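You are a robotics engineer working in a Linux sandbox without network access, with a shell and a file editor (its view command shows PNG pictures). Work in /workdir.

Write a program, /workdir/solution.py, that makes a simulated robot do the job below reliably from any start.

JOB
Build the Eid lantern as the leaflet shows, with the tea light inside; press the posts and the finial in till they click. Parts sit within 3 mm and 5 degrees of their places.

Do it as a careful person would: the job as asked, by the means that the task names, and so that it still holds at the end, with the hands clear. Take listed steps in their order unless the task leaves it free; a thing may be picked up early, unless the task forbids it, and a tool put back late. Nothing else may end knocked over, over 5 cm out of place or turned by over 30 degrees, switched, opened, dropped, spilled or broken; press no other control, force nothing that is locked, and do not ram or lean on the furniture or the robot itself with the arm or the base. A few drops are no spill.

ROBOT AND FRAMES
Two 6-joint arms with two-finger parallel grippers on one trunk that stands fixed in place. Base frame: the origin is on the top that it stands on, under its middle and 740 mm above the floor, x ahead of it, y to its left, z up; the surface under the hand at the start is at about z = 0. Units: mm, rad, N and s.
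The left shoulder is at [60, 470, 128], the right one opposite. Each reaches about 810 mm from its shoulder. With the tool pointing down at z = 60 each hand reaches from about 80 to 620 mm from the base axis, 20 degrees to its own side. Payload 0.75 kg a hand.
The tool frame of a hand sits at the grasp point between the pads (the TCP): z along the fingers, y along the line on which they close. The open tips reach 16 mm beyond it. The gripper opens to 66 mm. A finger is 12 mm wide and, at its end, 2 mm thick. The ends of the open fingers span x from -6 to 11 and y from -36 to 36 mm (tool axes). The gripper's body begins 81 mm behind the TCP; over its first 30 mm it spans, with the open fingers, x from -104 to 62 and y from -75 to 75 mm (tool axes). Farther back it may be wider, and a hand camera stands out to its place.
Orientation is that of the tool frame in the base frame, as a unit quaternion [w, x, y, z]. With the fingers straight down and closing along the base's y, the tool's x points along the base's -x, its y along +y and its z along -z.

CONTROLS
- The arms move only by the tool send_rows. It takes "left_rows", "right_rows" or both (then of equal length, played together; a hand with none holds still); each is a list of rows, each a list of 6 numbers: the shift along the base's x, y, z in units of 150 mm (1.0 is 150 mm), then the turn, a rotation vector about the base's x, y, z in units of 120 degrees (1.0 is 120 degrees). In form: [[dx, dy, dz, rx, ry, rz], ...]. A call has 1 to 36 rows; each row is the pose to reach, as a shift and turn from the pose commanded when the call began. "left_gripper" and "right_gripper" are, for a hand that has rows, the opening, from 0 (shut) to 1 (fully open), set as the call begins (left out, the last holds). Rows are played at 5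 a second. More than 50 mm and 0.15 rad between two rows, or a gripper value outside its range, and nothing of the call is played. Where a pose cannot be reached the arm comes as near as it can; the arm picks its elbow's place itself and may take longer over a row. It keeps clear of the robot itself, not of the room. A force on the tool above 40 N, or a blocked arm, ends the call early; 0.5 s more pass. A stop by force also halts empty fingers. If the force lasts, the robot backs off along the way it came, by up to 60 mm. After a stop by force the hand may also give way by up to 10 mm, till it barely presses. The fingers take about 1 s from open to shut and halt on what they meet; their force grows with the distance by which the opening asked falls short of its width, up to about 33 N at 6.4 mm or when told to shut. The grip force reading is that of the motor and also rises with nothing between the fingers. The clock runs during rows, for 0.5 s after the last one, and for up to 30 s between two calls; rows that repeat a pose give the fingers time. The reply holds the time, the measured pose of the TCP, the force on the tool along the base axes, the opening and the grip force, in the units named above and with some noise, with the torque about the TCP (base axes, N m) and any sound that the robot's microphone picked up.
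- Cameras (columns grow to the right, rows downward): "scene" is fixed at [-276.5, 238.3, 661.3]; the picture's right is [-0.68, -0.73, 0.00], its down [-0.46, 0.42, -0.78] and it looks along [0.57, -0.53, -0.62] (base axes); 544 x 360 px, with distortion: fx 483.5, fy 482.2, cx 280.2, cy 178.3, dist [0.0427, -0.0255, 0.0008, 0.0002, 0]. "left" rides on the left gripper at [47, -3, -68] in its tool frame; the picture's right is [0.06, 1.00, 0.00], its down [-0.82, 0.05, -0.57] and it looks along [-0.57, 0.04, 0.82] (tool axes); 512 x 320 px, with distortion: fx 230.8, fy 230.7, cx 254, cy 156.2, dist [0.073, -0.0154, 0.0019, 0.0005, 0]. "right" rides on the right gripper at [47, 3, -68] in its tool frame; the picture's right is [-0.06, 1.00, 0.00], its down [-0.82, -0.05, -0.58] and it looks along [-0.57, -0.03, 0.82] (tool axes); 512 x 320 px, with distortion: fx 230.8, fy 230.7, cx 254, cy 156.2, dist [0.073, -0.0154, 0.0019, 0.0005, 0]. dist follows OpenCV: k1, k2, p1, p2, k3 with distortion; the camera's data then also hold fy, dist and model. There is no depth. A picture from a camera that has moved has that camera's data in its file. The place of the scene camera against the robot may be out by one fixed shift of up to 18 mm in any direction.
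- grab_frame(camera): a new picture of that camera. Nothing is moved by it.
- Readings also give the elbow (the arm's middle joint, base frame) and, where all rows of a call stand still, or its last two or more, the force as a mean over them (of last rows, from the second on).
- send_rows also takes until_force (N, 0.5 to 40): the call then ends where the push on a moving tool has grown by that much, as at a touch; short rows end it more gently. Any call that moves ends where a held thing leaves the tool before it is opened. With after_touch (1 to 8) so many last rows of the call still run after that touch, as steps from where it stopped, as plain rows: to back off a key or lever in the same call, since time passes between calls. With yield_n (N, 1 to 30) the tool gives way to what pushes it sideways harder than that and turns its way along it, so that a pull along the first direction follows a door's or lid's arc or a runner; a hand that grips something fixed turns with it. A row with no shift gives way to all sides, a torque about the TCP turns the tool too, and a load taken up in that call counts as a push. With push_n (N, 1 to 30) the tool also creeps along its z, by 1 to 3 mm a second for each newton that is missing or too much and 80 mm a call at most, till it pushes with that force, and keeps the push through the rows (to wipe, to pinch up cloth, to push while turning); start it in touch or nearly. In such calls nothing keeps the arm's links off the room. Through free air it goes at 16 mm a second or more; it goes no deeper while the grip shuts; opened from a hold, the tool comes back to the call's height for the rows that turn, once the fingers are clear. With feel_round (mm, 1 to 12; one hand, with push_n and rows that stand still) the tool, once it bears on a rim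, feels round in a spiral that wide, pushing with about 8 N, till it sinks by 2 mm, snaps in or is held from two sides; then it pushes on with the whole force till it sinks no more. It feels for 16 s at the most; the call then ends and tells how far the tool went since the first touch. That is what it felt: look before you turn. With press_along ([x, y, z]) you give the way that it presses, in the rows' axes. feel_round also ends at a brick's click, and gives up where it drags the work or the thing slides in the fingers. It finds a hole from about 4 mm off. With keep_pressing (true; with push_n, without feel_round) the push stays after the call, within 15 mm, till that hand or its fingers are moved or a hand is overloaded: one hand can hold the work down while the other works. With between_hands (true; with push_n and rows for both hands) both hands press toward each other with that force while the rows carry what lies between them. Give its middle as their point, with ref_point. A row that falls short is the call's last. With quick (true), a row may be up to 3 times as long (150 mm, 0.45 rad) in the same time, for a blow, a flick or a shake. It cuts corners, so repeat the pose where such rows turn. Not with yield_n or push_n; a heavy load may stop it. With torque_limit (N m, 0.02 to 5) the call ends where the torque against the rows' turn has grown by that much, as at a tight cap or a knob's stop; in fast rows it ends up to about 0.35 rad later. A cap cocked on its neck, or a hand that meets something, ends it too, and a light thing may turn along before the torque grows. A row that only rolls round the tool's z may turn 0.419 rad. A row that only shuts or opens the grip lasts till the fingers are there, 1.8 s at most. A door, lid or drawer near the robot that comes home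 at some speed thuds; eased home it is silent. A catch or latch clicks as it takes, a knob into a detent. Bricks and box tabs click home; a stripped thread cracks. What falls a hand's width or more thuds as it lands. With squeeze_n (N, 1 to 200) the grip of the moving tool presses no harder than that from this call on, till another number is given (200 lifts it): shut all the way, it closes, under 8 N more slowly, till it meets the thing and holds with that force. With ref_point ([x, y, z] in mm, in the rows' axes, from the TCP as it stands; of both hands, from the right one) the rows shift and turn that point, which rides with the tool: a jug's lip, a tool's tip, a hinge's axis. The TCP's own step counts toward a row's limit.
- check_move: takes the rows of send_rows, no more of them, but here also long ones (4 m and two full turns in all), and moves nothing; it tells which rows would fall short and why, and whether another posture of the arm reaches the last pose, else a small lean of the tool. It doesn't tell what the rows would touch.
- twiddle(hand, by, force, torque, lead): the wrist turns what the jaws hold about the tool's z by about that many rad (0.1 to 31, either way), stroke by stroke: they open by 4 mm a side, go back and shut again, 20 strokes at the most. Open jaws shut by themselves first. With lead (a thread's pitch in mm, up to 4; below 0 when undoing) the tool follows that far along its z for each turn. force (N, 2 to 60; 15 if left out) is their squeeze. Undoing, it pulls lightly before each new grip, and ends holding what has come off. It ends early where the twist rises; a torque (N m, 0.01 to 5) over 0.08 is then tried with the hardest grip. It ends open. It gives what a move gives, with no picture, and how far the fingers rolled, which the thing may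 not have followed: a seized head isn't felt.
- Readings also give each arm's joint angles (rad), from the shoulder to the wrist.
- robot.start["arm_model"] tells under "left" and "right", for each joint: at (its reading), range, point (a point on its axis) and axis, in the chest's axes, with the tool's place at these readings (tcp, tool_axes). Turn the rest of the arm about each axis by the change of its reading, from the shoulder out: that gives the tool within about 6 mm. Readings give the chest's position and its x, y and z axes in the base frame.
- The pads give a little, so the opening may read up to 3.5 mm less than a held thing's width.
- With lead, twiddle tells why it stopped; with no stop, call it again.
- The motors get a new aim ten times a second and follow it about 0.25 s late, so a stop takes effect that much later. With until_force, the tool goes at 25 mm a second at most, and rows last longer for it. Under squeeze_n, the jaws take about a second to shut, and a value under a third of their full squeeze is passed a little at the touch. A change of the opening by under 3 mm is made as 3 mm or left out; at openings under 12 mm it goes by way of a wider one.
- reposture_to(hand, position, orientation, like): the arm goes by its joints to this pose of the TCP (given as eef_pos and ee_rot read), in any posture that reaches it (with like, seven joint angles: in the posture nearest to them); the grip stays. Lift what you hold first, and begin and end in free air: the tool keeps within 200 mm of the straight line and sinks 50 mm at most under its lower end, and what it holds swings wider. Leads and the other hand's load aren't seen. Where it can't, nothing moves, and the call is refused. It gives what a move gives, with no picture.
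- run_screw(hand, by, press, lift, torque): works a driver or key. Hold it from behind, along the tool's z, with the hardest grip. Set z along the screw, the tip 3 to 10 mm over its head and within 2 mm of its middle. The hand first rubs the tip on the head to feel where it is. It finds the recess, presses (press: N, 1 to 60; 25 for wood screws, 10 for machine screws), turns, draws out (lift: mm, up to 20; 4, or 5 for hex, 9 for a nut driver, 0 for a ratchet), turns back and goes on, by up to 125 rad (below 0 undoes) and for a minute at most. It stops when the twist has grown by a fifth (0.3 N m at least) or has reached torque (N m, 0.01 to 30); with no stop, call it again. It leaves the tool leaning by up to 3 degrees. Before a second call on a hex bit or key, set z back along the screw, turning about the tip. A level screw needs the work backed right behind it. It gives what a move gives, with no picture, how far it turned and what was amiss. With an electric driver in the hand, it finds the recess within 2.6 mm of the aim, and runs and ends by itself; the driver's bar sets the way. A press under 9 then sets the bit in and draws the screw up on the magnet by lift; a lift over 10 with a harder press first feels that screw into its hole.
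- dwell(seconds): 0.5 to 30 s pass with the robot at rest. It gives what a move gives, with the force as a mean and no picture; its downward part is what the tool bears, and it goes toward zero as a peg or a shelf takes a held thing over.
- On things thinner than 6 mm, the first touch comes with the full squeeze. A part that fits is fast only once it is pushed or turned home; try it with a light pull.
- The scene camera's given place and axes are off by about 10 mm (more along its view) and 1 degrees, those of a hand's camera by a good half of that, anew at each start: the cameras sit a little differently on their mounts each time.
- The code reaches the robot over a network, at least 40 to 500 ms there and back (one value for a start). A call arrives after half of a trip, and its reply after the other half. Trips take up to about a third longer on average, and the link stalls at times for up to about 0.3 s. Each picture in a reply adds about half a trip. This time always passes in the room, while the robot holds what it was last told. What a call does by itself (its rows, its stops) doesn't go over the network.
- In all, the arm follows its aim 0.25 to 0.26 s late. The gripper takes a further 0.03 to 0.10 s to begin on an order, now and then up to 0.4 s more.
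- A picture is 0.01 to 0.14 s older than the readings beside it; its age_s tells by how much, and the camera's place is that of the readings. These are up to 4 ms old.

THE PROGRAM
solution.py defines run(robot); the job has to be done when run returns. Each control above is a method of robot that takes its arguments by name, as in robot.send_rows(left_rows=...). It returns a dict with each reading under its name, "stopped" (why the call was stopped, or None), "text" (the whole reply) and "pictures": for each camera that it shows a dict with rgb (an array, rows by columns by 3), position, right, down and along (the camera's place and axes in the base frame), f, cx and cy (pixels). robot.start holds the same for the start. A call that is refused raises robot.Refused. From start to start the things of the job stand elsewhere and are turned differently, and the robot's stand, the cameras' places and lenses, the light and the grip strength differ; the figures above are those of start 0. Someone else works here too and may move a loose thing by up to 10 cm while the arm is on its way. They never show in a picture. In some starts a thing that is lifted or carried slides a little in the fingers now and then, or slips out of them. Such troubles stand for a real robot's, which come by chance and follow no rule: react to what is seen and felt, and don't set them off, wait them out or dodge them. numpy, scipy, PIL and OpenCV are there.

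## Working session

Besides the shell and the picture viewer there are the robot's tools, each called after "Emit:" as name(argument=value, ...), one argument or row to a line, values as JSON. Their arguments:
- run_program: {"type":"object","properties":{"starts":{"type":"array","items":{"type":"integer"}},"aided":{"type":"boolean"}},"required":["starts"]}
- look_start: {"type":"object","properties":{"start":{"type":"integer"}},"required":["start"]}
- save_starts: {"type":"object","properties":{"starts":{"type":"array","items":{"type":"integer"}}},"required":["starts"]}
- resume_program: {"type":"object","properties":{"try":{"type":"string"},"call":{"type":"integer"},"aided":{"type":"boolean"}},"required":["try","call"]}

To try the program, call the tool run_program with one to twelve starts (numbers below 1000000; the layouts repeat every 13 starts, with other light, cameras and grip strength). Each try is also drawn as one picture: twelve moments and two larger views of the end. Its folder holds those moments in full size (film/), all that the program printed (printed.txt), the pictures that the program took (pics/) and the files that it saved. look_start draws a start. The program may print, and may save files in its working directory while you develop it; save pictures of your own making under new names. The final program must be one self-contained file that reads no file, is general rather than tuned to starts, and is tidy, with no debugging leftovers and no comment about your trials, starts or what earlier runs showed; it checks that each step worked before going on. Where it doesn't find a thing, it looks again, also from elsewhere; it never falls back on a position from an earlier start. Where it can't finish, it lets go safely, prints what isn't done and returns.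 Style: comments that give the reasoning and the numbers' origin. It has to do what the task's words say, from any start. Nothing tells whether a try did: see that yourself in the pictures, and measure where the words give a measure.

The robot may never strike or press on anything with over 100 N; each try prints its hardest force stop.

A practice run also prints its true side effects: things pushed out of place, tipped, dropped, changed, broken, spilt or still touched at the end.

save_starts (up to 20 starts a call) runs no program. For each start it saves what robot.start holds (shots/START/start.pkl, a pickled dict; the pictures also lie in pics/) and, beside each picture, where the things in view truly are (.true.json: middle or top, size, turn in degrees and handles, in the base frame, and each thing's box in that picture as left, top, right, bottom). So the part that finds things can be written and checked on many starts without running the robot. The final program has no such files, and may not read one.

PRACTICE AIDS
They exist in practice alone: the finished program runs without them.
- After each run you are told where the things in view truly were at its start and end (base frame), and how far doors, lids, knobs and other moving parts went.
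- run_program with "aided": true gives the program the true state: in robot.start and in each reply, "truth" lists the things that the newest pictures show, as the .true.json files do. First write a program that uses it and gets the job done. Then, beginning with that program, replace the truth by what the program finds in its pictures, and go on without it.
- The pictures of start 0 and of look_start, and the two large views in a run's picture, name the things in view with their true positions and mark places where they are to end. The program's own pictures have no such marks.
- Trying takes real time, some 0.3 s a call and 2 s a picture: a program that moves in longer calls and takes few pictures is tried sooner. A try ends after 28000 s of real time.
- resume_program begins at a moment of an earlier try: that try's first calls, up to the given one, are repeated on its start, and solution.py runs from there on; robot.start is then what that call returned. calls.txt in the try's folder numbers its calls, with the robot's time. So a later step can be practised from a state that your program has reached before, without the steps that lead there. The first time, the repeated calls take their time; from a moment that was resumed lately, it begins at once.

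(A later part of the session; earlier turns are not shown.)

View /tmp/a.png

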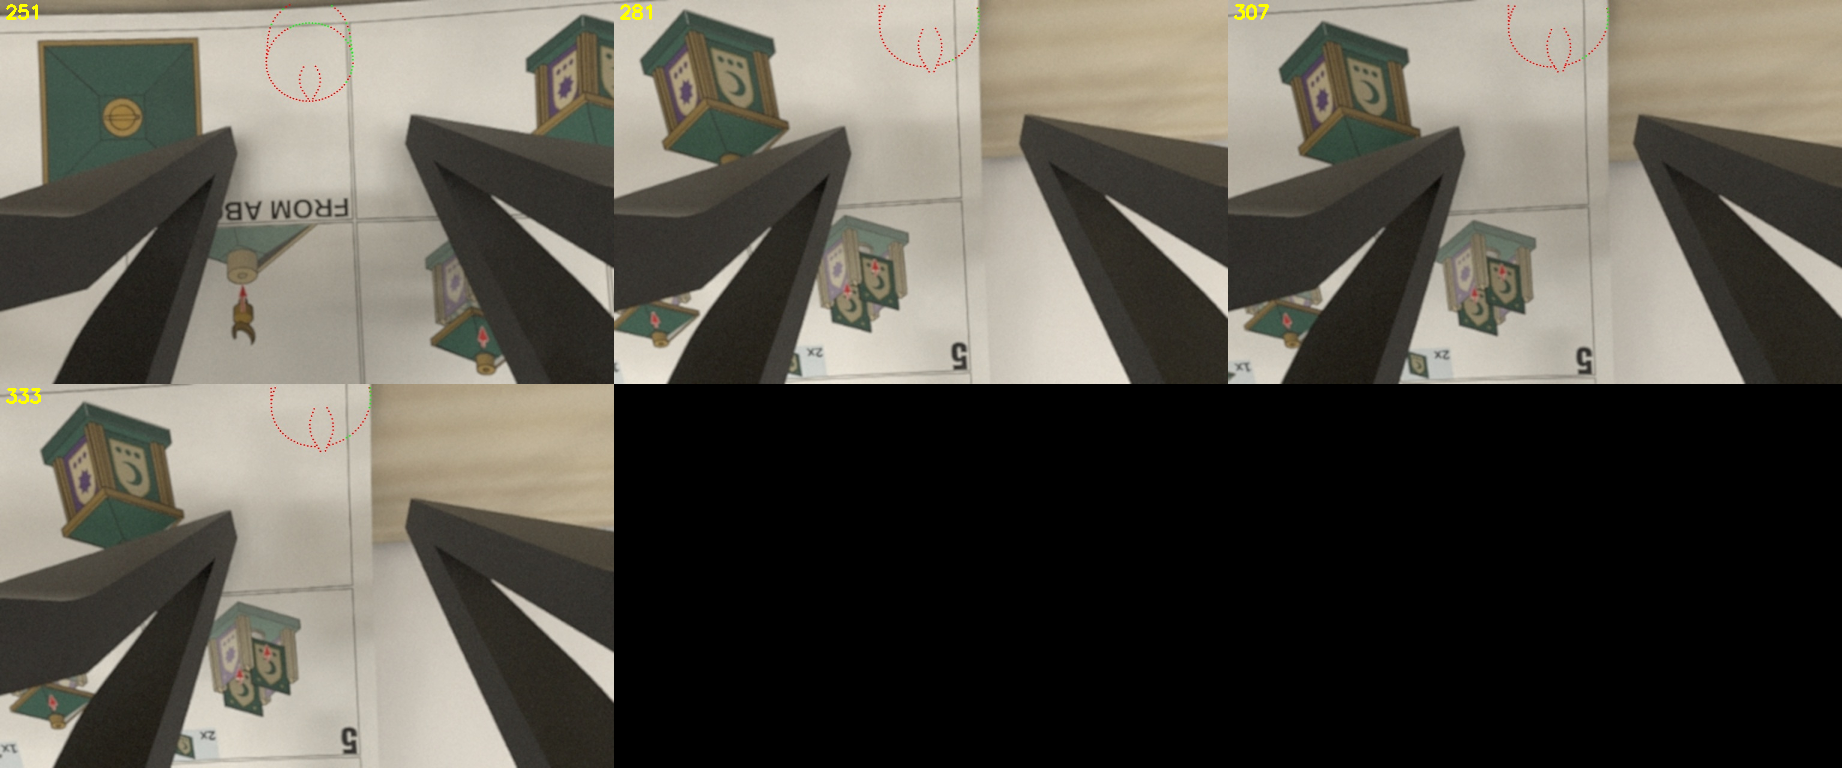

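```bash
cd /workdir && cp /tmp/good_055.py solution.py && wc -l src/*.py && cat build.sh && cat src/f_eyes.py
```

```text
    88 src/a_head.py
   368 src/b_vision.py
   155 src/c_shapes.py
   319 src/d_arm.py
   202 src/e_world.py
   354 src/f_eyes.py
   641 src/g_job.py
  2127 total
#!/bin/bash
# build.sh [experiment file]: with a file, a development build; without, the final program
cd /workdir
if [ -n "$1" ]; then cat src/*.py devhooks.py "$@" > solution.py; else cat src/*.py > solution.py; fi
python3 -m py_compile solution.py && wc -l solution.py


# ---------------------------------------------------------------- finding things and getting about

def spread(shifts, degrees):
    return np.r_[shifts, np.array(degrees) * DEG]


def raised(T, height):
    return shift(z=height) @ T


def backed(T, height):
    """Raised within the plane between the fingers, so that a rolled hand passes what lies between them."""
    up = Z - T[2, 1] * T[:3, 1]
    return shift(*up * height / up[2]) @ T


class Bench:
    """The right arm at the table: what it knows of the things, how it finds them, and how it gets about."""

    AREA = ((20, -680), (640, 200))
    # (x, y, z, heading, lean): together these show the whole area from above.
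    VIEWS = [(300, -400, 280, 0, -20), (150, -220, 280, 0, -20), (270, -220, 280, 0, -20),
             (380, -220, 270, 0, -15), (290, -100, 260, 60, -10)]
    MORE_VIEWS = [(220, -330, 290, 90, -15), (330, -300, 280, -90, -15), (300, -540, 270, 0, -15),
                  (200, -60, 260, 90, -5), (400, -120, 240, 30, 0)]
    TRUNK_RADIUS = 45
    ON_TABLE = spread([15, 15, 0.05], [0.01, 0.01, 6])

    def __init__(self, robot):
        self.robot, self.arm = robot, Arm(robot, "right")
        self.world = world = World(self.arm)
        self.base, self.rack = world.add("base", BASE), world.add("rack", RACK)
        self.posts = [world.add("post", POST) for _ in RACK_POSTS]
        self.panels = [world.add("panel", PANELS["green"]) for _ in RACK_PANELS]
        self.tea_light, self.roof = world.add("tea light", TEA_LIGHT), world.add("roof", ROOF)
        self.finial, self.board = world.add("finial", FINIAL), world.add("board", BOARD)
        # How far off a sweep may leave each of them. The small ones may be on the board or half on it.
        self.sweep_spread = {self.base: self.ON_TABLE, self.rack: self.ON_TABLE, self.board: self.ON_TABLE,
                             self.tea_light: spread([4, 4, 5], [1.5, 1.5, 0.01]),
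                             self.roof: spread([5, 5, 5], [5, 5, 5]), self.finial: spread([4, 5, 4], [1, 15, 12])}
        self.sweep_spread.update({post: spread([3, 3, 4], [3, 3, 15]) for post in self.posts})
        self.leaflet, self.base_yaw, self.held, self.homes, self.seats = np.zeros((0, 3)), 0.0, None, {}, {}
        # The robot's own trunk, and this arm's column on its foot plate.
        column = [circle(80, z) for z in range(0, 200, 20)] + [circle(100, 20, 48)]
        self.fixtures = np.vstack([np.vstack(column) + self.arm.shoulder * (1, 1, 0)]
                                  + [circle(self.TRUNK_RADIUS, z) for z in range(0, 200, 20)])

    # ---- finding

    def survey(self):
        arm, world = self.arm, self.world
        other = Arm(self.robot, "left")
        other.follow(other.arc_to(other.joints_for(shift(300, 420, 250) @ aimed(0))), 66)
        pictures = []
        for view in self.VIEWS:
            arm.follow(arm.arc_to(arm.joints_for(self.view_pose(*view))), 66)
            arm.wake()
            pictures.append(arm.look())
        arm.gains = table_gains([picture.rgb for picture in pictures])
        for picture in pictures:
            picture.rgb *= arm.gains.astype(np.float32)
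        arm.mount = find_mount(pictures, arm.nominal_mount)
        # Till the base has taught the arm's errors, pictures do not fit together, so each is swept alone.
        if not any(self.find(self.base, [pictures[k]]) for k in (2, 3, 1, 0, 4)):
            self.search(self.base)
        for picture in sorted(pictures, key=lambda p: np.linalg.norm(p.q - world.last_q))[1:]:
            self.study(picture, self.base)
        self.find_leaflet(pictures)
        self.find_wall(pictures)
        for post, T in zip(self.posts, RACK_POSTS):
            world.put(post, T, spread([0.3, 0.3, 0.1], [0.3, 0.3, 1]), self.rack)
        for panel, T in zip(self.panels, RACK_PANELS):
            world.put(panel, T, spread([0.5, 0.5, 0.1], [2, 0.1, 0.5]), self.rack)
        for thing in (self.rack, self.roof, self.tea_light, self.finial):
            if not self.find(thing, pictures):
                self.search(thing)
        self.find(self.board, pictures)
        self.read_colours(pictures)

    @staticmethod
    def view_pose(x, y, z, heading, lean):
        return shift(x, y, z) @ aimed(heading * DEG, lean * DEG)

    def find_leaflet(self, pictures):
        """The leaflet is the only wide white thing. It leans back by 20 degrees from its foot, 265 mm high."""
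        plan = Plan(self.world, pictures, (380, -620), (720, 200))
        white = cv2.blur((plan.colour("white", 0)[0] > 0.15).astype(np.float32), (20, 20)) > 0.45
        foot = np.array([plan.xy[row, line.argmax()] for row, line in enumerate(white) if line.sum() > 20])
        if len(foot) > 20:
            # Its straight foot is taken from the middle of the rows, where nothing stands before it.
            slope = np.median((foot[20:, 0] - foot[:-20, 0]) / (foot[20:, 1] - foot[:-20, 1]))
            x = np.median(foot[:, 0] - slope * foot[:, 1])
            ends = foot[np.abs(x + slope * foot[:, 1] - foot[:, 0]) < 20, 1]
            self.leaflet = np.array([(x + slope * y + 0.364 * z, y, z) for z in range(0, 280, 20)
                                     for y in np.arange(ends.min() - 30, ends.max() + 40, 20)]).reshape(-1, 3)

    def find_wall(self, pictures):
        """The room's wall runs along the table's right edge, some 20 mm beyond it."""
        plan = Plan(self.world, pictures, (100, -800), (400, -500))
        like, seen = plan.colour("table", 0)
        amount = (like * seen).sum(1) / np.maximum(seen.sum(1), 1)
        edge = plan.xy[np.argmax(amount > amount.max() / 2), 0, 1]
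        wall = [(x, edge - 20, z) for x in range(0, 700, 25) for z in range(0, 500, 25)]
        self.fixtures = np.vstack([self.fixtures, wall])

    def read_colours(self, pictures):
        """The two panels whose faces show the most purple against green are the purple ones."""
        face = np.array([(x, 0, z) for x in np.linspace(-33, 33, 12) for z in np.linspace(25, 92, 12)])
        purple = np.zeros(len(self.panels))
        for k, panel in enumerate(self.panels):
            seen = []
            for picture in pictures:
                to_camera = inv(self.arm.camera(picture))
                points = apply(to_camera @ self.world.where(panel), face)
                pixels = picture.project(points)
                shows = picture.inside(pixels) & (points[:, 2] > 20)
                for other in self.panels[:k] + self.panels[k + 1:]:
                    back = inv(to_camera @ self.world.where(other))
                    shows &= ~other.shape.hides(back[:3, 3], apply(back, points), 3)
                seen.append([picture.sample(pixels[None], picture.map(c))[0] @ shows for c in ("purple", "green")])
            amounts = np.sum(seen, 0)
            purple[k] = (amounts[0] + 1) / (amounts.sum() + 2)
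        for rank, k in enumerate(np.argsort(-purple)):
            colour = "purple" if rank < 2 else "green"
            self.panels[k].name, self.panels[k].shape = colour + " panel", PANELS[colour]

    def within_bounds(self, plan):
        """The cells of a plan that are clear of the robot's trunk, and before the leaflet with its drawings."""
        allowed = np.linalg.norm(plan.xy, axis=2) > self.TRUNK_RADIUS + 10
        if len(self.leaflet):
            foot = self.leaflet[self.leaflet[:, 2] == 0]
            allowed &= plan.xy[..., 0] < np.interp(plan.xy[..., 1], foot[:, 1], foot[:, 0], np.inf, np.inf)
        return allowed

    def close_ups(self, point):
        """Up to four pictures of a point from different sides, 230 mm off, with it just beyond the fingertips."""
        heading, pictures = np.arctan2(*(point - self.arm.shoulder)[1::-1]), []
        for lean, roll in ((-20, 0), (-5, 28), (15, 0), (-5, -28), (20, -25), (20, 25), (35, 0), (40, 25), (40, -25)):
            T = shift(*point) @ aimed(heading, lean * DEG, roll * DEG) @ shift(32, 0, -148)
            if len(pictures) < 4 and self.clearance(T, self.obstacles(), 66) > 15:
                with contextlib.suppress(Trouble):
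                    self.travel(T, 66)
                    pictures.append(self.arm.look())
        return pictures

    def find_post(self, post, pictures):
        """A fallen post may lean on anything. So a streak of gold in the last picture that no known thing
        explains is looked at from several sides. Its edges then tell its roll, and at which end its peg is."""
        world, post.pose, post.on = self.world, None, None
        golden = [t for t in world.things if world.known(t) and t not in (self.base, self.rack, self.board)]
        plan = Plan(world, pictures[-1:], *self.AREA, golden)
        allowed = self.within_bounds(plan)
        score, place = plan.sweep(POST, 0, allowed, 1)[0]
        # A post in full view scores 0.7, and what is not seen 0.3.
        if score < 0.45:
            return False
        pictures = self.close_ups(place[:3, 3] + 25 * Z)
        middle = Plan(world, pictures, *self.AREA, golden).bar(allowed) if len(pictures) > 1 else None
        return middle is not None and self.fit_post(post, pictures, middle)

    def fit_post(self, post, pictures, middle):
        """Fit a post whose middle is roughly known: first in every roll, then with its peg at either end."""
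        world, play = self.world, self.sweep_spread[post]

        def fit_from(T, share):
            world.put(post, T, play * share)
            return world.fit(pictures, [post], 8)

        def peg(fit):
            return sum((marks.choose(fit.items[i][2], 1)[1] - 0.15)[marks.points[:, 2] < -0.5].sum()
                       for i, marks in fit.marks.items())
        fits = [fit_from(middle @ flat(0, 0, roll * DEG, -POST_LENGTH / 2), 1) for roll in range(0, 90, 18)]
        fits += [fit_from(fit.poses[post], 1) for fit in fits]
        T = max(fits, key=lambda fit: fit.merits[post]).poses[post]
        ends = [T, T @ shift(z=POST_LENGTH) @ turn(X * np.pi)]
        fit = fit_from(max(ends, key=lambda U: peg(fit_from(U, 0.4))), 0.4)
        if fit.shows(post):
            world.keep(fit)
        else:
            post.pose = None
        return fit.shows(post)

    def find(self, thing, pictures, on_top=False):
        """Sweep the pictures for a loose thing's colours, and try the best places by its edges.
        It is sought on the table and the board, or with `on_top` on the rack, the base and the like."""
        world, thing.pose, thing.on = self.world, None, None
        plan = Plan(world, pictures, *self.AREA, [self.held] if self.held else [])
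        allowed = self.within_bounds(plan)
        for other in (self.base, self.rack) + (() if thing is self.board else (self.roof, self.tea_light)):
            if other.on is None and world.known(other) and not on_top:
                own = (plan.xy - other.pose[:2, 3]) @ other.pose[:2, :2]
                allowed &= (np.abs(own) > other.shape.corners[:, :2].max(0) + 3).any(2)
        floor = BASE_TOP if on_top else 0 if self.sweep_spread[thing] is self.ON_TABLE else BOARD_TOP / 2
        # Under its roof, the base is found by way of that.
        mark, on_thing = (self.roof, self.roof.pose) if self.roof.on is thing else (thing, np.eye(4))
        for score, place in plan.sweep(mark.shape, floor + on_thing[2, 3], allowed):
            # A big thing may be mostly hidden. The finial scores 0.6, and wood, being nearly gold, 0.15.
            if score < (0.3 if thing is self.finial else 0.1):
                break
            tries = []
            for rest in [mark.shape.rest] + mark.shape.mixups:
                T = place @ rest @ inv(on_thing)
                if thing is self.base:
                    # Of the square's four turns, the one nearest to the last keeps what is built on it in place.
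                    T = T @ turn(Z * 90 * DEG * np.round(wrap(self.base_yaw - yaw_of(T)) / (90 * DEG)))
                world.put(thing, T, self.sweep_spread[thing])
                fits = [f for f in (world.fit([p], self.with_load(thing), 10) for p in pictures) if f.shows(mark)]
                # From afar they look much alike, so a mix-up has to fit better by a tenth.
                merit = sum(f.shares[mark] - 0.1 * bool(tries) for f in fits)
                tries.append((merit, T, sorted(fits, key=lambda f: -f.shares[mark] * f.counts[mark])))
            _, thing.pose, fits = max(tries, key=lambda t: t[0])
            if fits:
                world.keep(fits[0])
                for fit in fits[1:3]:
                    self.study(fit.picture, thing)
                return True
        thing.pose = None
        return False

    def search(self, thing):
        """Look for a loose thing: a small one first from here, then any from high up, beginning over and
        round where it was."""
        if thing not in self.sweep_spread:
            raise Gone(f"the {thing.name} has fallen, and the hand can take it only standing")
        views = self.VIEWS + self.MORE_VIEWS
        if thing.pose is not None:
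            x, y = self.world.where(thing)[:2, 3]
            heading = np.arctan2(y - self.arm.shoulder[1], x - self.arm.shoulder[0]) / DEG
            views = sorted(views, key=lambda v: np.hypot(v[0] + 30 - x, v[1] - y))
            # The robot's own trunk is in the way of views nearer than 100 mm.
            views[2:2] = [(max(x + dx, 100), y + dy, 250, heading, -10) for dx, dy, _ in circle(120, 0, 6)]
        if self.base.pose is not None:
            self.base_yaw = yaw_of(self.base.pose)
        small = thing in (self.tea_light, self.roof, self.finial)
        if small and self.find(thing, [self.arm.look()]):
            return
        self.rise(240 - self.arm.tool()[2, 3])
        thing.pose, thing.on = None, None
        pictures, find = [], self.find_post if thing in self.posts else self.find
        for T in (self.reachable(self.view_pose(*view)) for view in views):
            with contextlib.suppress(Trouble):
                if self.clearance(T, self.obstacles(), 66) > 0:
                    self.travel(T, None if self.held else 66)
                    pictures.append(self.arm.look())
                    if find(thing, pictures[-2:]):
                        return
        if not (small and any(self.find(thing, [picture], True) for picture in pictures)):
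            raise Gone(f"the {thing.name} is nowhere to be seen")

    def with_load(self, *things):
        """These things with all that stands on them or that they stand on."""
        return [t for t in self.world.things if t.root() in [thing.root() for thing in things]]

    def study(self, picture, *needed):
        """Learn from a picture about the needed things. Returns those of them that it does not show. Two
        things that stand on one vouch for it, and one of them does if it is merely out of sight."""
        wanted = self.with_load(*needed)
        while wanted:
            fit = self.world.fit([picture], wanted)
            wrong = [t for t in wanted if fit.counts[t] >= 12 and not fit.shows(t)]
            if not wrong:
                self.world.keep(fit)
                shown = [t for t in wanted if fit.shows(t)]
                vouched = [t for t in needed if sum(s.on is t for s in shown) >= (1 if t in wanted else 2)]
                return [t for t in needed if t not in shown + vouched]
            wanted.remove(min(wrong, key=fit.shares.get))
        return list(needed)

    # ---- getting about

    def obstacles(self, ignore=()):
        things = [t for t in self.world.things if self.world.known(t) and t is not self.held and t not in ignore]
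        return np.vstack([self.leaflet, self.fixtures] + [apply(self.world.where(t), t.shape.cloud()) for t in things])

    def clearance(self, T, obstacles, opening=None, load=True):
        """The room between the obstacles and the hand at T, with its fingers and what it holds."""
        opening = self.arm.opening if opening is None else opening
        parts = [(HAND, np.eye(4))] + [(finger, shift(y=side * opening / 2)) for side, finger in FINGERS]
        if self.held and load:
            parts.append((self.held.shape, self.held.pose))
        near = apply(inv(T), obstacles[np.linalg.norm(obstacles - T[:3, 3], axis=1) < 300])
        if apply(T, HAND.corners)[:, 2].min() < BOARD_TOP + 4:
            return -99
        over_table = apply(T @ parts[-1][1], parts[-1][0].corners)[:, 2].min() if self.held and load else 99
        return min(over_table, *(shape.distance(apply(inv(U), near)) for shape, U in parts))

    def reachable(self, T):
        """T, leant away from the shoulder as little as the arm needs, about the foot of what it holds."""
        pivot = (T @ self.held.pose if self.held else T)[:3, 3]
        axis = unit(np.cross(pivot - self.arm.shoulder, Z))
        for lean in np.arange(0, 46, 3) * DEG:
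            leant = shift(*pivot) @ turn(axis * lean) @ shift(*-pivot) @ T
            if self.arm.joints_for(raised(leant, 5)) is not None:
                return leant
        return T

    def rise(self, height):
        """Straight up by so much, or by as much of it as the arm can."""
        for h in np.arange(height, 0, -10):
            path = self.arm.line_to(self.reachable(raised(self.arm.tool(), h)))
            if path:
                self.arm.follow(path)
                self.arm.wake()
                return

    def route(self, T, level, speed):
        """The joints along a way to T: straight up to a height, over in an arc, and straight down."""
        arm = self.arm
        up, down = (self.reachable(raised(U, level - U[2, 3])) if level > U[2, 3] + 10 else None
                    for U in (arm.tool(), T))
        path = [arm.q] if up is None else arm.line_to(up, speed * 0.7)
        over = None if path is None else arm.joints_for(T if down is None else down, path[-1])
        if over is None:
            return None
        last = [] if down is None else arm.line_to(T, speed * 0.7, over)
        return None if last is None else path[up is None:] + arm.arc_to(over, speed, path[-1]) + last

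    def free_route(self, T, opening=None):
        """The lowest route to T that passes 15 mm clear of everything, or as clear as its ends are.
        Failing that, a tighter and slower one, or None."""
        arm = self.arm
        obstacles, here = self.obstacles(), arm.tool()
        width = max(arm.opening, opening or 0)
        ends = min(self.clearance(U, obstacles, width) for U in (here, T))
        for room, speed in ((min(15, ends - 2.5), 45), (min(8, ends - 4), 20), (min(3, ends - 4), 12)):
            for level in np.arange(min(here[2, 3], T[2, 3]), 380, 25):
                path = self.route(T, level, 10)
                if path and all(self.clearance(arm.tool(q), obstacles, width) > room for q in path):
                    return self.route(T, level, speed)
        return None

    def travel(self, T, opening=None):
        path = self.free_route(T, opening)
        if path is None:
            raise Trouble(f"there is no free way to {T[:3, 3].round()}")
        if not self.arm.follow(path, opening):
            raise Trouble(f"the arm was stopped on its way ({self.arm.stopped})")

    def best(self, poses, opening, obstacles, room=4, headroom=25, suits=None):
        """Which of some tool poses is the most upright and least twisted one that has room, can be
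        reached, also from above, is rolled by under 45 degrees and `suits` what is to follow; else None."""
        costs = {}
        for k, T in enumerate(poses):
            q = self.arm.joints_for(T)
            above = None if q is None else self.arm.joints_for(raised(T, headroom))
            if above is not None and abs(T[2, 1]) < 0.7 and not self.arm.balks_at(above):
                costs[k] = 3 * (np.pi - tilt_of(T)) + 0.25 * abs(q[3]) + 0.25 * abs(q[5]) + 2 * (abs(q[4]) < 0.5)
        for k in sorted(costs, key=costs.get):
            if all(self.clearance(raised(poses[k], h), obstacles, opening, False) > room for h in (0, 20, 40, 60)):
                if suits is None or suits(k):
                    return k
        return None
```

```bash
cd /workdir && cat src/g_job.py | head -420
```

```text
# ---------------------------------------------------------------- grips and seats

class Grip:
    """How a part is taken: its width between the pads, their opening on the way to it, a function that
    lists the tool's poses for the part's pose, and whether the pads lie on flat faces. Grips are deep, since
    a part may slide down. `views` says how far aside of those poses, and above, the camera sees how it sits."""

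    def __init__(self, width, opening, poses, flats=False, views=((0, 45), (0, 85))):
        self.width, self.opening, self.poses, self.flats, self.views = width, opening, poses, flats, views


class Seat:
    """A part's pose on another thing, the turns about its z that are as good, and the height above it
    at which a near miss leaves the part."""

    def __init__(self, on, T, turns, rim):
        self.on, self.pose, self.turns, self.rim = on, T, turns, rim


def pinch(point, heading, lean=0.0):
    """The tool's pose with its fingertips at a point."""
    return shift(*point) @ aimed(heading, lean * DEG) @ shift(*-FINGERTIP)


def post_poses(T):
    return [T @ pinch((0, 0, POST_LENGTH - 25), heading, lean) for heading in QUARTERS for lean in range(0, 25, 4)]


def fallen_post_poses(places, angles, roll=0):
    """At places along it, at angles to it (0 is from its top) and rolled against its faces, with the tips
    5 mm past its axis, and without the rest of it meeting the hand."""
    grips = [pinch((0, 0, z), way + off * DEG, a) @ shift(z=5)
             for z, way, a, off in itertools.product(places, QUARTERS, angles, sorted({roll, -roll}))]
    grips = [G for G in grips if HAND.distance(apply(inv(G), POST.cloud())) > 5]
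    return lambda T: [T @ G for G in grips]


def panel_poses(T):
    """It leans in its slot, and the fingers will set it upright. The camera has to see its near lower corner,
    so the more the hand must lean for reach, the nearer to that edge it grips. Beyond 12 degrees the upper
    corner would be in the pads' shadow; then it grips in the middle, where a slide won't turn the panel."""
    T = flat(*T[:2, 3], yaw_of(T), T[2, 3])
    across = {lean: 22 - 0.7 * lean - PANEL_WIDTH / 2 if lean <= 12 else 0 for lean in range(0, 49, 4)}
    return [T @ turn(Z * a) @ pinch((x, 0, PANEL_HEIGHT - 20), 0, lean) for a in HALVES for lean, x in across.items()]


def tea_light_poses(T, headings=ALL_ROUND, leans=(0,), height=RING_HEIGHT):
    """As low on its wall as the ring will let the fingertips go."""
    return [pinch(T[:3, 3] + (height + abs(lean) / 10) * Z, heading, lean) @ shift(x=1.5)
            for heading in headings for lean in leans]


def roof_poses(T):
    return [T @ pinch((0, 0, COLLAR_TOP - 16), heading, lean) for heading in QUARTERS for lean in (0, 8, 16, 24)]


def finial_poses(T, leans=(32,), ways=(np.pi,), rolls=(0, 14, -14)):
    """High on the barrel, with the tips past its axis to a millimetre over the table. It has to be stood up
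    by a quarter turn, so the hand leans a third of that toward the peg, and the rest back over the roof."""
    x, y, z = apply(T, (0, 0, 12))
    along = flat(x, y, np.arctan2(T[1, 2], T[0, 2]), z)
    return [along @ turn(X * roll * DEG) @ pinch((0, 0, 0), way, lean) @ shift(z=6.5)
            for way in ways for lean in leans for roll in rolls]


def crescent_poses(T, yaw):
    """For the standing finial: on the crescent's solid foot, with the pads in the plane that it is to take."""
    return [pinch(apply(T, (0, 0, 20)), yaw + a, lean) for a in HALVES for lean in range(0, 45, 4)]


POST_GRIP = Grip(16, 36, post_poses, True)
TEA_LIGHT_GRIP = Grip(38, 62, tea_light_poses)
# A panel's height shows only from the side, and so do the posts under the roof.
PANEL_GRIP = Grip(2, 20, panel_poses, True, [(aside, 45) for aside in (-70, 70, -45, 45)])
ROOF_GRIP = Grip(28, 50, roof_poses, False, [(aside, 45) for aside in (125, -125, 90, -90)])
FINIAL_GRIP = Grip(18, 27, finial_poses)
# Held near its top and at 60 degrees at most, a post can be stood up with the hand clear of the table.
POST_BY_TOP = Grip(16, 30, fallen_post_poses((85, 70), range(-60, 61, 10)), True)
# For fetching them out of a tight spot, any grip will do.
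POST_ANYHOW = [Grip(16, 28, fallen_post_poses((50, 70, 30, 92, 8), range(-130, 131, 10), roll), True)
               for roll in (0, 16, 32)]
TEA_LIGHT_ANYHOW = Grip(38, 56, lambda T: tea_light_poses(T, leans=(0, 12, -12, 24, -24, 36)))
FINIAL_ANYHOW = Grip(18, 27, lambda T: finial_poses(T, range(-39, 40, 13), HALVES, range(-28, 29, 14)))


def squared(T, flats):
    """A thing's pose in the tool frame once the pads have shut on it: its axis lies between them,
    and with `flats` a pair of its faces lies against them."""
    axis = T[:3, 2]
    T = shift(*FINGERTIP) @ turn(np.cross(axis, unit(axis * (1, 0, 1)))) @ shift(*-FINGERTIP) @ T
    if flats:
        T = T @ turn(Z * wrap(np.arctan2(T[1, 1], T[1, 0]), 90 * DEG))
    return shift(y=-T[1, 3]) @ T


# ---------------------------------------------------------------- taking parts and putting them down

class Handling(Bench):
    JOSTLED = spread([1.5, 1.5, 0], [0, 0, 0.8])
    # The pads keep a part in their plane to a few tenths; within it, it may sit anyhow.
    IN_GRIP = spread([1, 0.2, 1], [0.35, 1.5, 0.35])
    CREEP = spread([0.3, 0.05, 0.5], [0.05, 0.3, 0.05])
    DROPPED = spread([1.5, 1.5, 3], [3, 3, 3])
    FAST = spread([0.1] * 3, [0.1, 0.1, 0.3])
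    earlier_clicks = 0

    def see(self, *things):
        """Learn from a new picture. Returns those of the things that it does not show."""
        picture = self.arm.look()
        if self.held:
            self.follow_slide(picture)
        missing = self.study(picture, *things)
        if not missing:
            return []
        for root in {thing.root() for thing in missing} - {self.held}:
            self.world.doubt(root, self.sweep_spread.get(root, self.DROPPED) * 0.6)
        return self.study(picture, *things)

    def reconsider(self, picture, part, poses, play):
        """A part's long edges can hide from a plain fit that it has shifted along them. So other poses are
        tried, each give or take `play`, and one is taken if it fits clearly better. Returns whether one is."""
        world, kept = self.world, part.pose
        best, cov, fit = kept, world.cov.copy(), world.fit([picture], [part])
        merit, count = fit.merits[part] + 0.03, fit.counts[part]
        for T in poses:
            world.put(part, T, play, part.on)
            fit = world.fit([picture], [part])
            if fit.merits[part] > merit and fit.counts[part] > 0.6 * count and fit.shows(part):
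                best, merit = fit.poses[part], fit.merits[part]
        part.pose, world.cov = best, cov
        return best is not kept

    def follow_slide(self, picture):
        """The held part may have slid down in the fingers."""
        part, up = self.held, self.arm.tool()[2, :3]
        self.world.doubt(part, self.CREEP)
        # A round part may also roll. One with flat faces turns only as far as its weight has a lever.
        flats = part in self.posts + self.panels
        lever = np.linalg.norm(np.cross(apply(part.pose, part.shape.corners.mean(0)) - FINGERTIP, up))
        play = spread([1.5, 0.15, 2.5], [0.3, 0.8 + lever / 5, 0.3]) if flats else spread([1.5, 0.3, 2.5], [1, 4, 2])
        lower = [shift(*-drop * up) @ squared(part.pose, flats) for drop in (1, 5, 9, 13)]
        if self.reconsider(picture, part, lower, play):
            self.world.doubt(part, self.IN_GRIP)

    def jostled(self, thing):
        """A thing may have slid a little since it was last seen, and panels may lean the other way."""
        self.world.doubt(thing, self.JOSTLED)
        for panel in self.panels:
            if panel.on is thing is self.rack:
                self.world.doubt(panel, spread([0.3, 0.5, 0], [2, 0, 0.3]))

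    def over(self, seat, height, a=0.0):
        return self.world.where(seat.on) @ seat.pose @ flat(0, 0, a, height)

    def way_to(self, part, grip, T, seat=None, ignore=(), coming=(), room=4):
        """Which of a grip's poses is best for a part at T; None if there is none. The hand is to reach the
        seat with it, and to be 12 mm clear of obstacles yet to come, as pressing drags the base that far."""
        obstacles, poses = self.obstacles([part, *ignore]), grip.poses(T)

        def suits(k):
            ends = [self.over(seat, seat.rim, a) @ inv(T) @ poses[k] for a in seat.turns] if seat else []
            return (all(self.best([poses[k]], grip.opening, cloud, 12) is not None for cloud in coming)
                    and (not seat or self.best(ends, grip.width, obstacles, 6, 30) is not None))
        # What it lies on is no obstacle, as the grips are made to stay just clear of that.
        under = (np.linalg.norm(obstacles[:, :2] - T[:2, 3], axis=1) < 6) & (obstacles[:, 2] < T[2, 3] + 5)
        standing = obstacles[obstacles[:, 2] > obstacles[under, 2].max(initial=0) + 1]
        return self.best(poses, grip.opening, standing, room, suits=suits)

    def take(self, part, grip, seat=None, ignore=()):
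        """Shut the fingers on a part, with a look from 60 and from 20 mm above."""
        arm, world, root = self.arm, self.world, part.root()
        # A part is looked for together with what it is on. But the roof hides that, and on the roof
        # the finial hardly shows from above, gold on gold.
        under = part if part is self.roof else part.on or part
        sought = (under,) if under is self.roof else (under, part)
        for _ in range(4):
            # Where room is scarce, less will do; last of all a fingertip may graze an edge.
            ways = (self.way_to(part, grip, world.where(part), seat, ignore, room=room) for room in (4, 1.5, -1))
            k = next((k for k in ways if k is not None), None)
            if k is None:
                raise Trouble(f"the hand finds no way to take the {part.name}")

            def above(height):
                return self.reachable(backed(grip.poses(world.where(part))[k], height))
            self.travel(above(60), grip.opening)
            self.jostled(root)
            for height in (20, 7):
                missing, idle = self.see(*sought), arm.force[2]
                if missing or not arm.straight(above(height)):
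                    break
            if under in missing:
                self.search(root)
                continue
            if root is not self.base:
                self.homes[part] = Seat(part.on, part.pose, HALVES, RACK_DEPTH)
            if missing:
                raise Lost(f"the {part.name} is not where it was")
            if arm.stopped == "out of reach":
                continue
            if arm.force[2] > idle + 7 or not arm.funnel(FINGERTIP, apply(above(0), FINGERTIP), 3.5):
                arm.relax()
            arm.grip(0)
            # The pads give, so the opening reads up to 3.5 mm short; on nothing they read 0.
            # A loose post may be caught by two of its edges, which are 22.6 mm apart.
            if max(grip.width - 4.5, 0.4) < arm.opening < (23 if root in self.posts else grip.width + 2):
                flats = grip.flats and arm.opening < grip.width + 2
                world.put(part, squared(inv(arm.tool()) @ world.where(part), flats), self.IN_GRIP, arm)
                self.held = part
                return
            arm.grip(grip.opening)
        raise Trouble(f"the {part.name} could not be gripped")

    def pick(self, part, grip, seat=None, ignore=()):
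        """Take a part and lift it till it is clear of everything."""
        self.take(part, grip, seat, ignore)
        T = self.world.where(part)
        around = apply(inv(T), self.obstacles())
        lift = next(h for h in range(22, 400, 10) if part.shape.distance(around - h * T[2, :3]) > 6)
        self.arm.straight(self.reachable(raised(self.arm.tool(), lift)), 10, free=False)

    def let_go(self, T, on, opening, play):
        """Open and rise. The part is then thought to be at T on what carries it, give or take `play`."""
        if self.arm.opening < opening - 3:
            self.arm.relax()
            self.arm.grip(opening)
        self.world.put(self.held, T, play, on)
        self.held = None
        self.rise(45)
        self.jostled(self.base)

    def lay(self, T):
        """Lower the held part onto the table or the board, at T, and let go."""
        arm, part = self.arm, self.held
        self.travel(raised(T @ inv(part.pose), 25))
        self.see(part)
        arm.straight(raised(T @ inv(part.pose), 8), 10)
        arm.funnel(part.pose[:3, 3], T[:3, 3] - 3 * Z)
        opening = arm.opening + (20 if part in self.posts else 11)
        self.let_go(T, None, opening, self.sweep_spread[part] * (1, 1, 0.1, 1, 1, 1))

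    def set_down(self):
        """Lower whatever is between the fingers till something bears it, and open them."""
        arm = self.arm
        if arm.holding > 0.4:
            arm.funnel(FINGERTIP, apply(arm.tool(), FINGERTIP) * (1, 1, 0))
            arm.relax()
            arm.grip(arm.opening + 15)

    def put_back(self):
        """Return the held part to where it was taken from."""
        part, home = self.held, self.homes[self.held]
        if home.on is None:
            self.lay(home.pose)
        else:
            self.enter(home, 20, 2, 3)
            self.let_go(home.pose, home.on, self.arm.opening + 15, self.DROPPED / 2)

    def on_board(self, spot, margin):
        if not self.world.known(self.board):
            return False
        return (np.abs(apply(inv(self.board.pose), (*spot, 0))[:2]) < BOARD.corners[:, :2].max(0) - margin).all()

    def free_spot(self, rest, grip, ignore=(), coming=()):
        """The nearest place in which to lay the held part, resting so, with ample room to take it by `grip`."""
        arm, part, obstacles = self.arm, self.held, self.obstacles()
        here, radius = self.world.where(part)[:2, 3], max(np.abs(apply(rest, part.shape.corners)[:, :2]).max(), 35) + 15
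        standing = obstacles[obstacles[:, 2] > BOARD_TOP + 1]
        # If it sits rolled in the fingers, it is laid down rolled, to keep the hand off the table.
        rolls = (0, 90, -90, 180) if part in self.posts else sorted(range(-90, 91, 10), key=abs)
        rests = [rest @ turn(Z * roll * DEG) for roll in rolls]
        rest = next((T for T in rests if self.clearance(T @ inv(part.pose), obstacles[:0], load=False) > 0), rest)
        spots = [np.array([x, y]) for x in range(130, 520, 25) for y in range(-600, -80, 25)]
        spots = [spot for spot in spots if 220 < np.linalg.norm(arm.shoulder[:2] - spot) < 490]
        for room, spot in itertools.product((12, 5), sorted(spots, key=lambda p: np.linalg.norm(p - here))):
            # It has to be the bare table, or the bare board well within its edges.
            near = obstacles[np.linalg.norm(obstacles[:, :2] - spot, axis=1) < radius, 2]
            if len(near) and not (near.max() < BOARD_TOP + 1 and self.on_board(spot, radius - 10)):
                continue
            inward = np.arctan2(*(arm.shoulder[:2] - spot)[::-1])
            lies = [flat(*spot, inward + a, near.max(initial=0)) @ rest for a in ALL_ROUND[::2]]
            hands = [T @ inv(part.pose) for T in lies]

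            def roomy(k):
                return self.way_to(part, grip, lies[k], None, ignore, coming, room) is not None
            # A round part has room in all its turns or in none.
            if part.shape.repeats or roomy(0):
                k = self.best(hands, grip.opening, standing,
                              suits=lambda k: roomy(k) and self.free_route(raised(hands[k], 25)))
                if k is not None:
                    return lies[k]
        raise Trouble(f"there is no free spot for the {part.name}")

    def hover(self, seat, a, looks):
        """Bring the held part over its seat by way of some (aside, height) looks. Returns what they miss."""
        for n, (aside, height) in enumerate(looks):
            T = self.over(seat, seat.rim + height, a) @ inv(self.held.pose)
            if aside:
                views = [T @ shift(abs(aside) / 4, aside * share) for share in (1, 0.8, 0.6)]
                self.travel(next((U for U in views if self.arm.joints_for(U) is not None), self.reachable(views[0])))
            elif n:
                self.arm.straight(T, 10)
            else:
                self.travel(T)
            if not n:
                self.jostled(seat.on.root())
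            missing = self.see(seat.on, self.held)
            if missing:
                return missing
        if looks[-1][0]:
            self.travel(self.over(seat, seat.rim + 25, a) @ inv(self.held.pose))
            self.arm.straight(self.over(seat, seat.rim + 10, a) @ inv(self.held.pose), 10)
        return []

    def enter(self, seat, opening, goal, newtons, looks=((0, 22), (0, 9)), ignore=()):
        """Lower the held part to `goal` mm above its seat and press with so many newtons; with none, it has
        to get there freely. It is in once a picture shows it clearly below the rim, or the fingertips down
        on the rim; else it is tried again, also a little aside. Returns the turn that was used."""
        arm, world, part = self.arm, self.world, self.held
        low = part.shape.corners[:, 2].min()
        # How far the pictures may be out: a panel is seen edge-on, and the finial is small and round.
        unsure = (4, 0.3) if part in self.panels else (1.2, 1.2) if part is self.finial else (0.6, 0.6)
        for aside in np.array([(0, 0), (0, 0), (0.4, 1), (-0.4, -1), (1, -0.4), (-1, 0.4), (0, 0)]) * unsure:
            ends = [self.over(seat, seat.rim, a) @ inv(part.pose) for a in seat.turns]
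            k = self.best(ends, opening, self.obstacles(ignore), 2.5)
            if k is None:
                raise Trouble(f"the hand finds no way to bring the {part.name} to its place")
            missing = self.hover(seat, seat.turns[k], looks)
            if seat.on in missing:
                self.search(seat.on.root())
            if missing:
                continue
            tip = apply(part.pose, (0, 0, low))
            for height, give in ((seat.rim + 1.5, 6), (goal, 2.5)):
                freely = arm.funnel(tip, apply(self.over(seat, height + low), (*aside, 0)), 2.5, give)
            if newtons:
                arm.push(tip, newtons)
            world.doubt(part, self.IN_GRIP)
            self.jostled(seat.on.root())
            # From here the roof hides what it is put on.
            self.see(*([part] if part is self.roof else [seat.on, part]))
            height, tips = apply(inv(self.over(seat, 0)) @ arm.tool(), [part.pose[:3, 3], FINGERTIP])[:, 2]
            if (newtons or freely) and (height < max(seat.rim - 3.5, (seat.rim + goal) / 2) or tips < seat.rim + 1.5):
                return seat.turns[k]
            arm.relax()
            arm.straight(raised(arm.tool(), max(seat.rim - height, 0) + 15), 10, free=False)
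        raise Trouble(f"the {part.name} does not go into its place")

    def click(self, seat):
        """Press the held part ever harder till the microphone hears it click, and let go. Returns whether it did.
        The force is taken off slowly, since a jerk can pop the part out again."""
        arm, part = self.arm, self.held
        place = inv(self.world.where(seat.on)) @ self.world.where(part)
        for newtons in range(12, 31, 4):
            if arm.clicks <= self.earlier_clicks:
                arm.push(part.pose[:3, 3], newtons)
        arm.relax(10)
        arm.grip(36)
        clicked = arm.clicks > self.earlier_clicks
        self.let_go(seat.pose if clicked else place, seat.on, 36, self.FAST if clicked else self.DROPPED / 2)
        return clicked

    def way_to_shove(self, part):
        """The tool's pose and its step for pushing a part toward more room with the shut fingertips, or None."""
        arm, T = self.arm, self.world.where(part)
        corners, obstacles = apply(T, part.shape.corners), self.obstacles([part])
        floor = corners[:, 2].min()
        middle = np.r_[(corners.min(0) + corners.max(0))[:2] / 2, floor + 5]
        standing = obstacles[obstacles[:, 2] > floor + 3]

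        def room(p):
            """Tall things count as nearer, and so do the ends of the arm's reach and of the area."""
            away = np.linalg.norm(standing[:, :2] - p[:2], axis=1) - 0.6 * np.minimum(standing[:, 2] - floor, 120)
            return min(away.min(), 480 - np.linalg.norm((p - arm.shoulder)[:2]), *(p[:2] - self.AREA[0] - 40))
        shoves = []
        for way in (about_z(a)[:, 0] for a in ALL_ROUND):
            free = itertools.takewhile(lambda s: part.shape.distance(apply(inv(T), standing - way * s)) > -1.5,
                                       range(10, 81, 10))
            shoves += [(room(middle + way * s), s, way) for s in list(free)[-1:] if s >= 30]
        tilts = [(lean, 0) for lean in (0, 20, -20, 38, -38)] + [(0, roll) for roll in (20, -20, 42, -42)]
        hands = [aimed(a, lean * DEG, roll * DEG) @ shift(*-FINGERTIP) for a in ALL_ROUND[::2] for lean, roll in tilts]
        for _, length, way in sorted(shoves, key=lambda shove: -shove[0]):
            behind = ((middle - corners) @ way).max() + 12
            starts = [shift(*middle - way * behind) @ hand for hand in hands]

            def suits(k):
                stops = [shift(*way * s) @ starts[k] for s in np.linspace(0, length + 12, 9)]
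                return all(arm.joints_for(U) is not None and self.clearance(U, standing, 0) > 1 for U in stops)
            k = self.best(starts, 0, standing, 1, suits=suits)
            if k is not None:
                return starts[k], way * (length + 12)
        return None

    def shove(self, part):
        """Push a small part out of a place where the hand can't take it, and find it again."""
        arm, way = self.arm, self.way_to_shove(part)
        if way:
            start, step = way
            self.travel(raised(start, 35), 0)
            middle, before = part.shape.corners.mean(0), part.pose
            self.see(part)
            start = shift(*apply(part.pose, middle) - apply(before, middle)) @ start
            arm.straight(raised(start, 7))
            if not arm.funnel(FINGERTIP, apply(start, FINGERTIP), 3.5):
                # The tips have touched down, and would jam if they were dragged along.
                start = raised(arm.tool(), 3)
                arm.relax()
                arm.straight(start, free=False)
            arm.straight(shift(*step) @ start, 10, free=False)
            self.rise(45)
        self.search(part)

    def visit(self, part, grip):
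        """Whether one of a grip's views shows a part. If they miss what it stands on, too, that is sought first."""
        missing = []
        for _ in range(2):
            if part.on in missing:
                self.search(part.root())
            for aside, height in grip.views:
```

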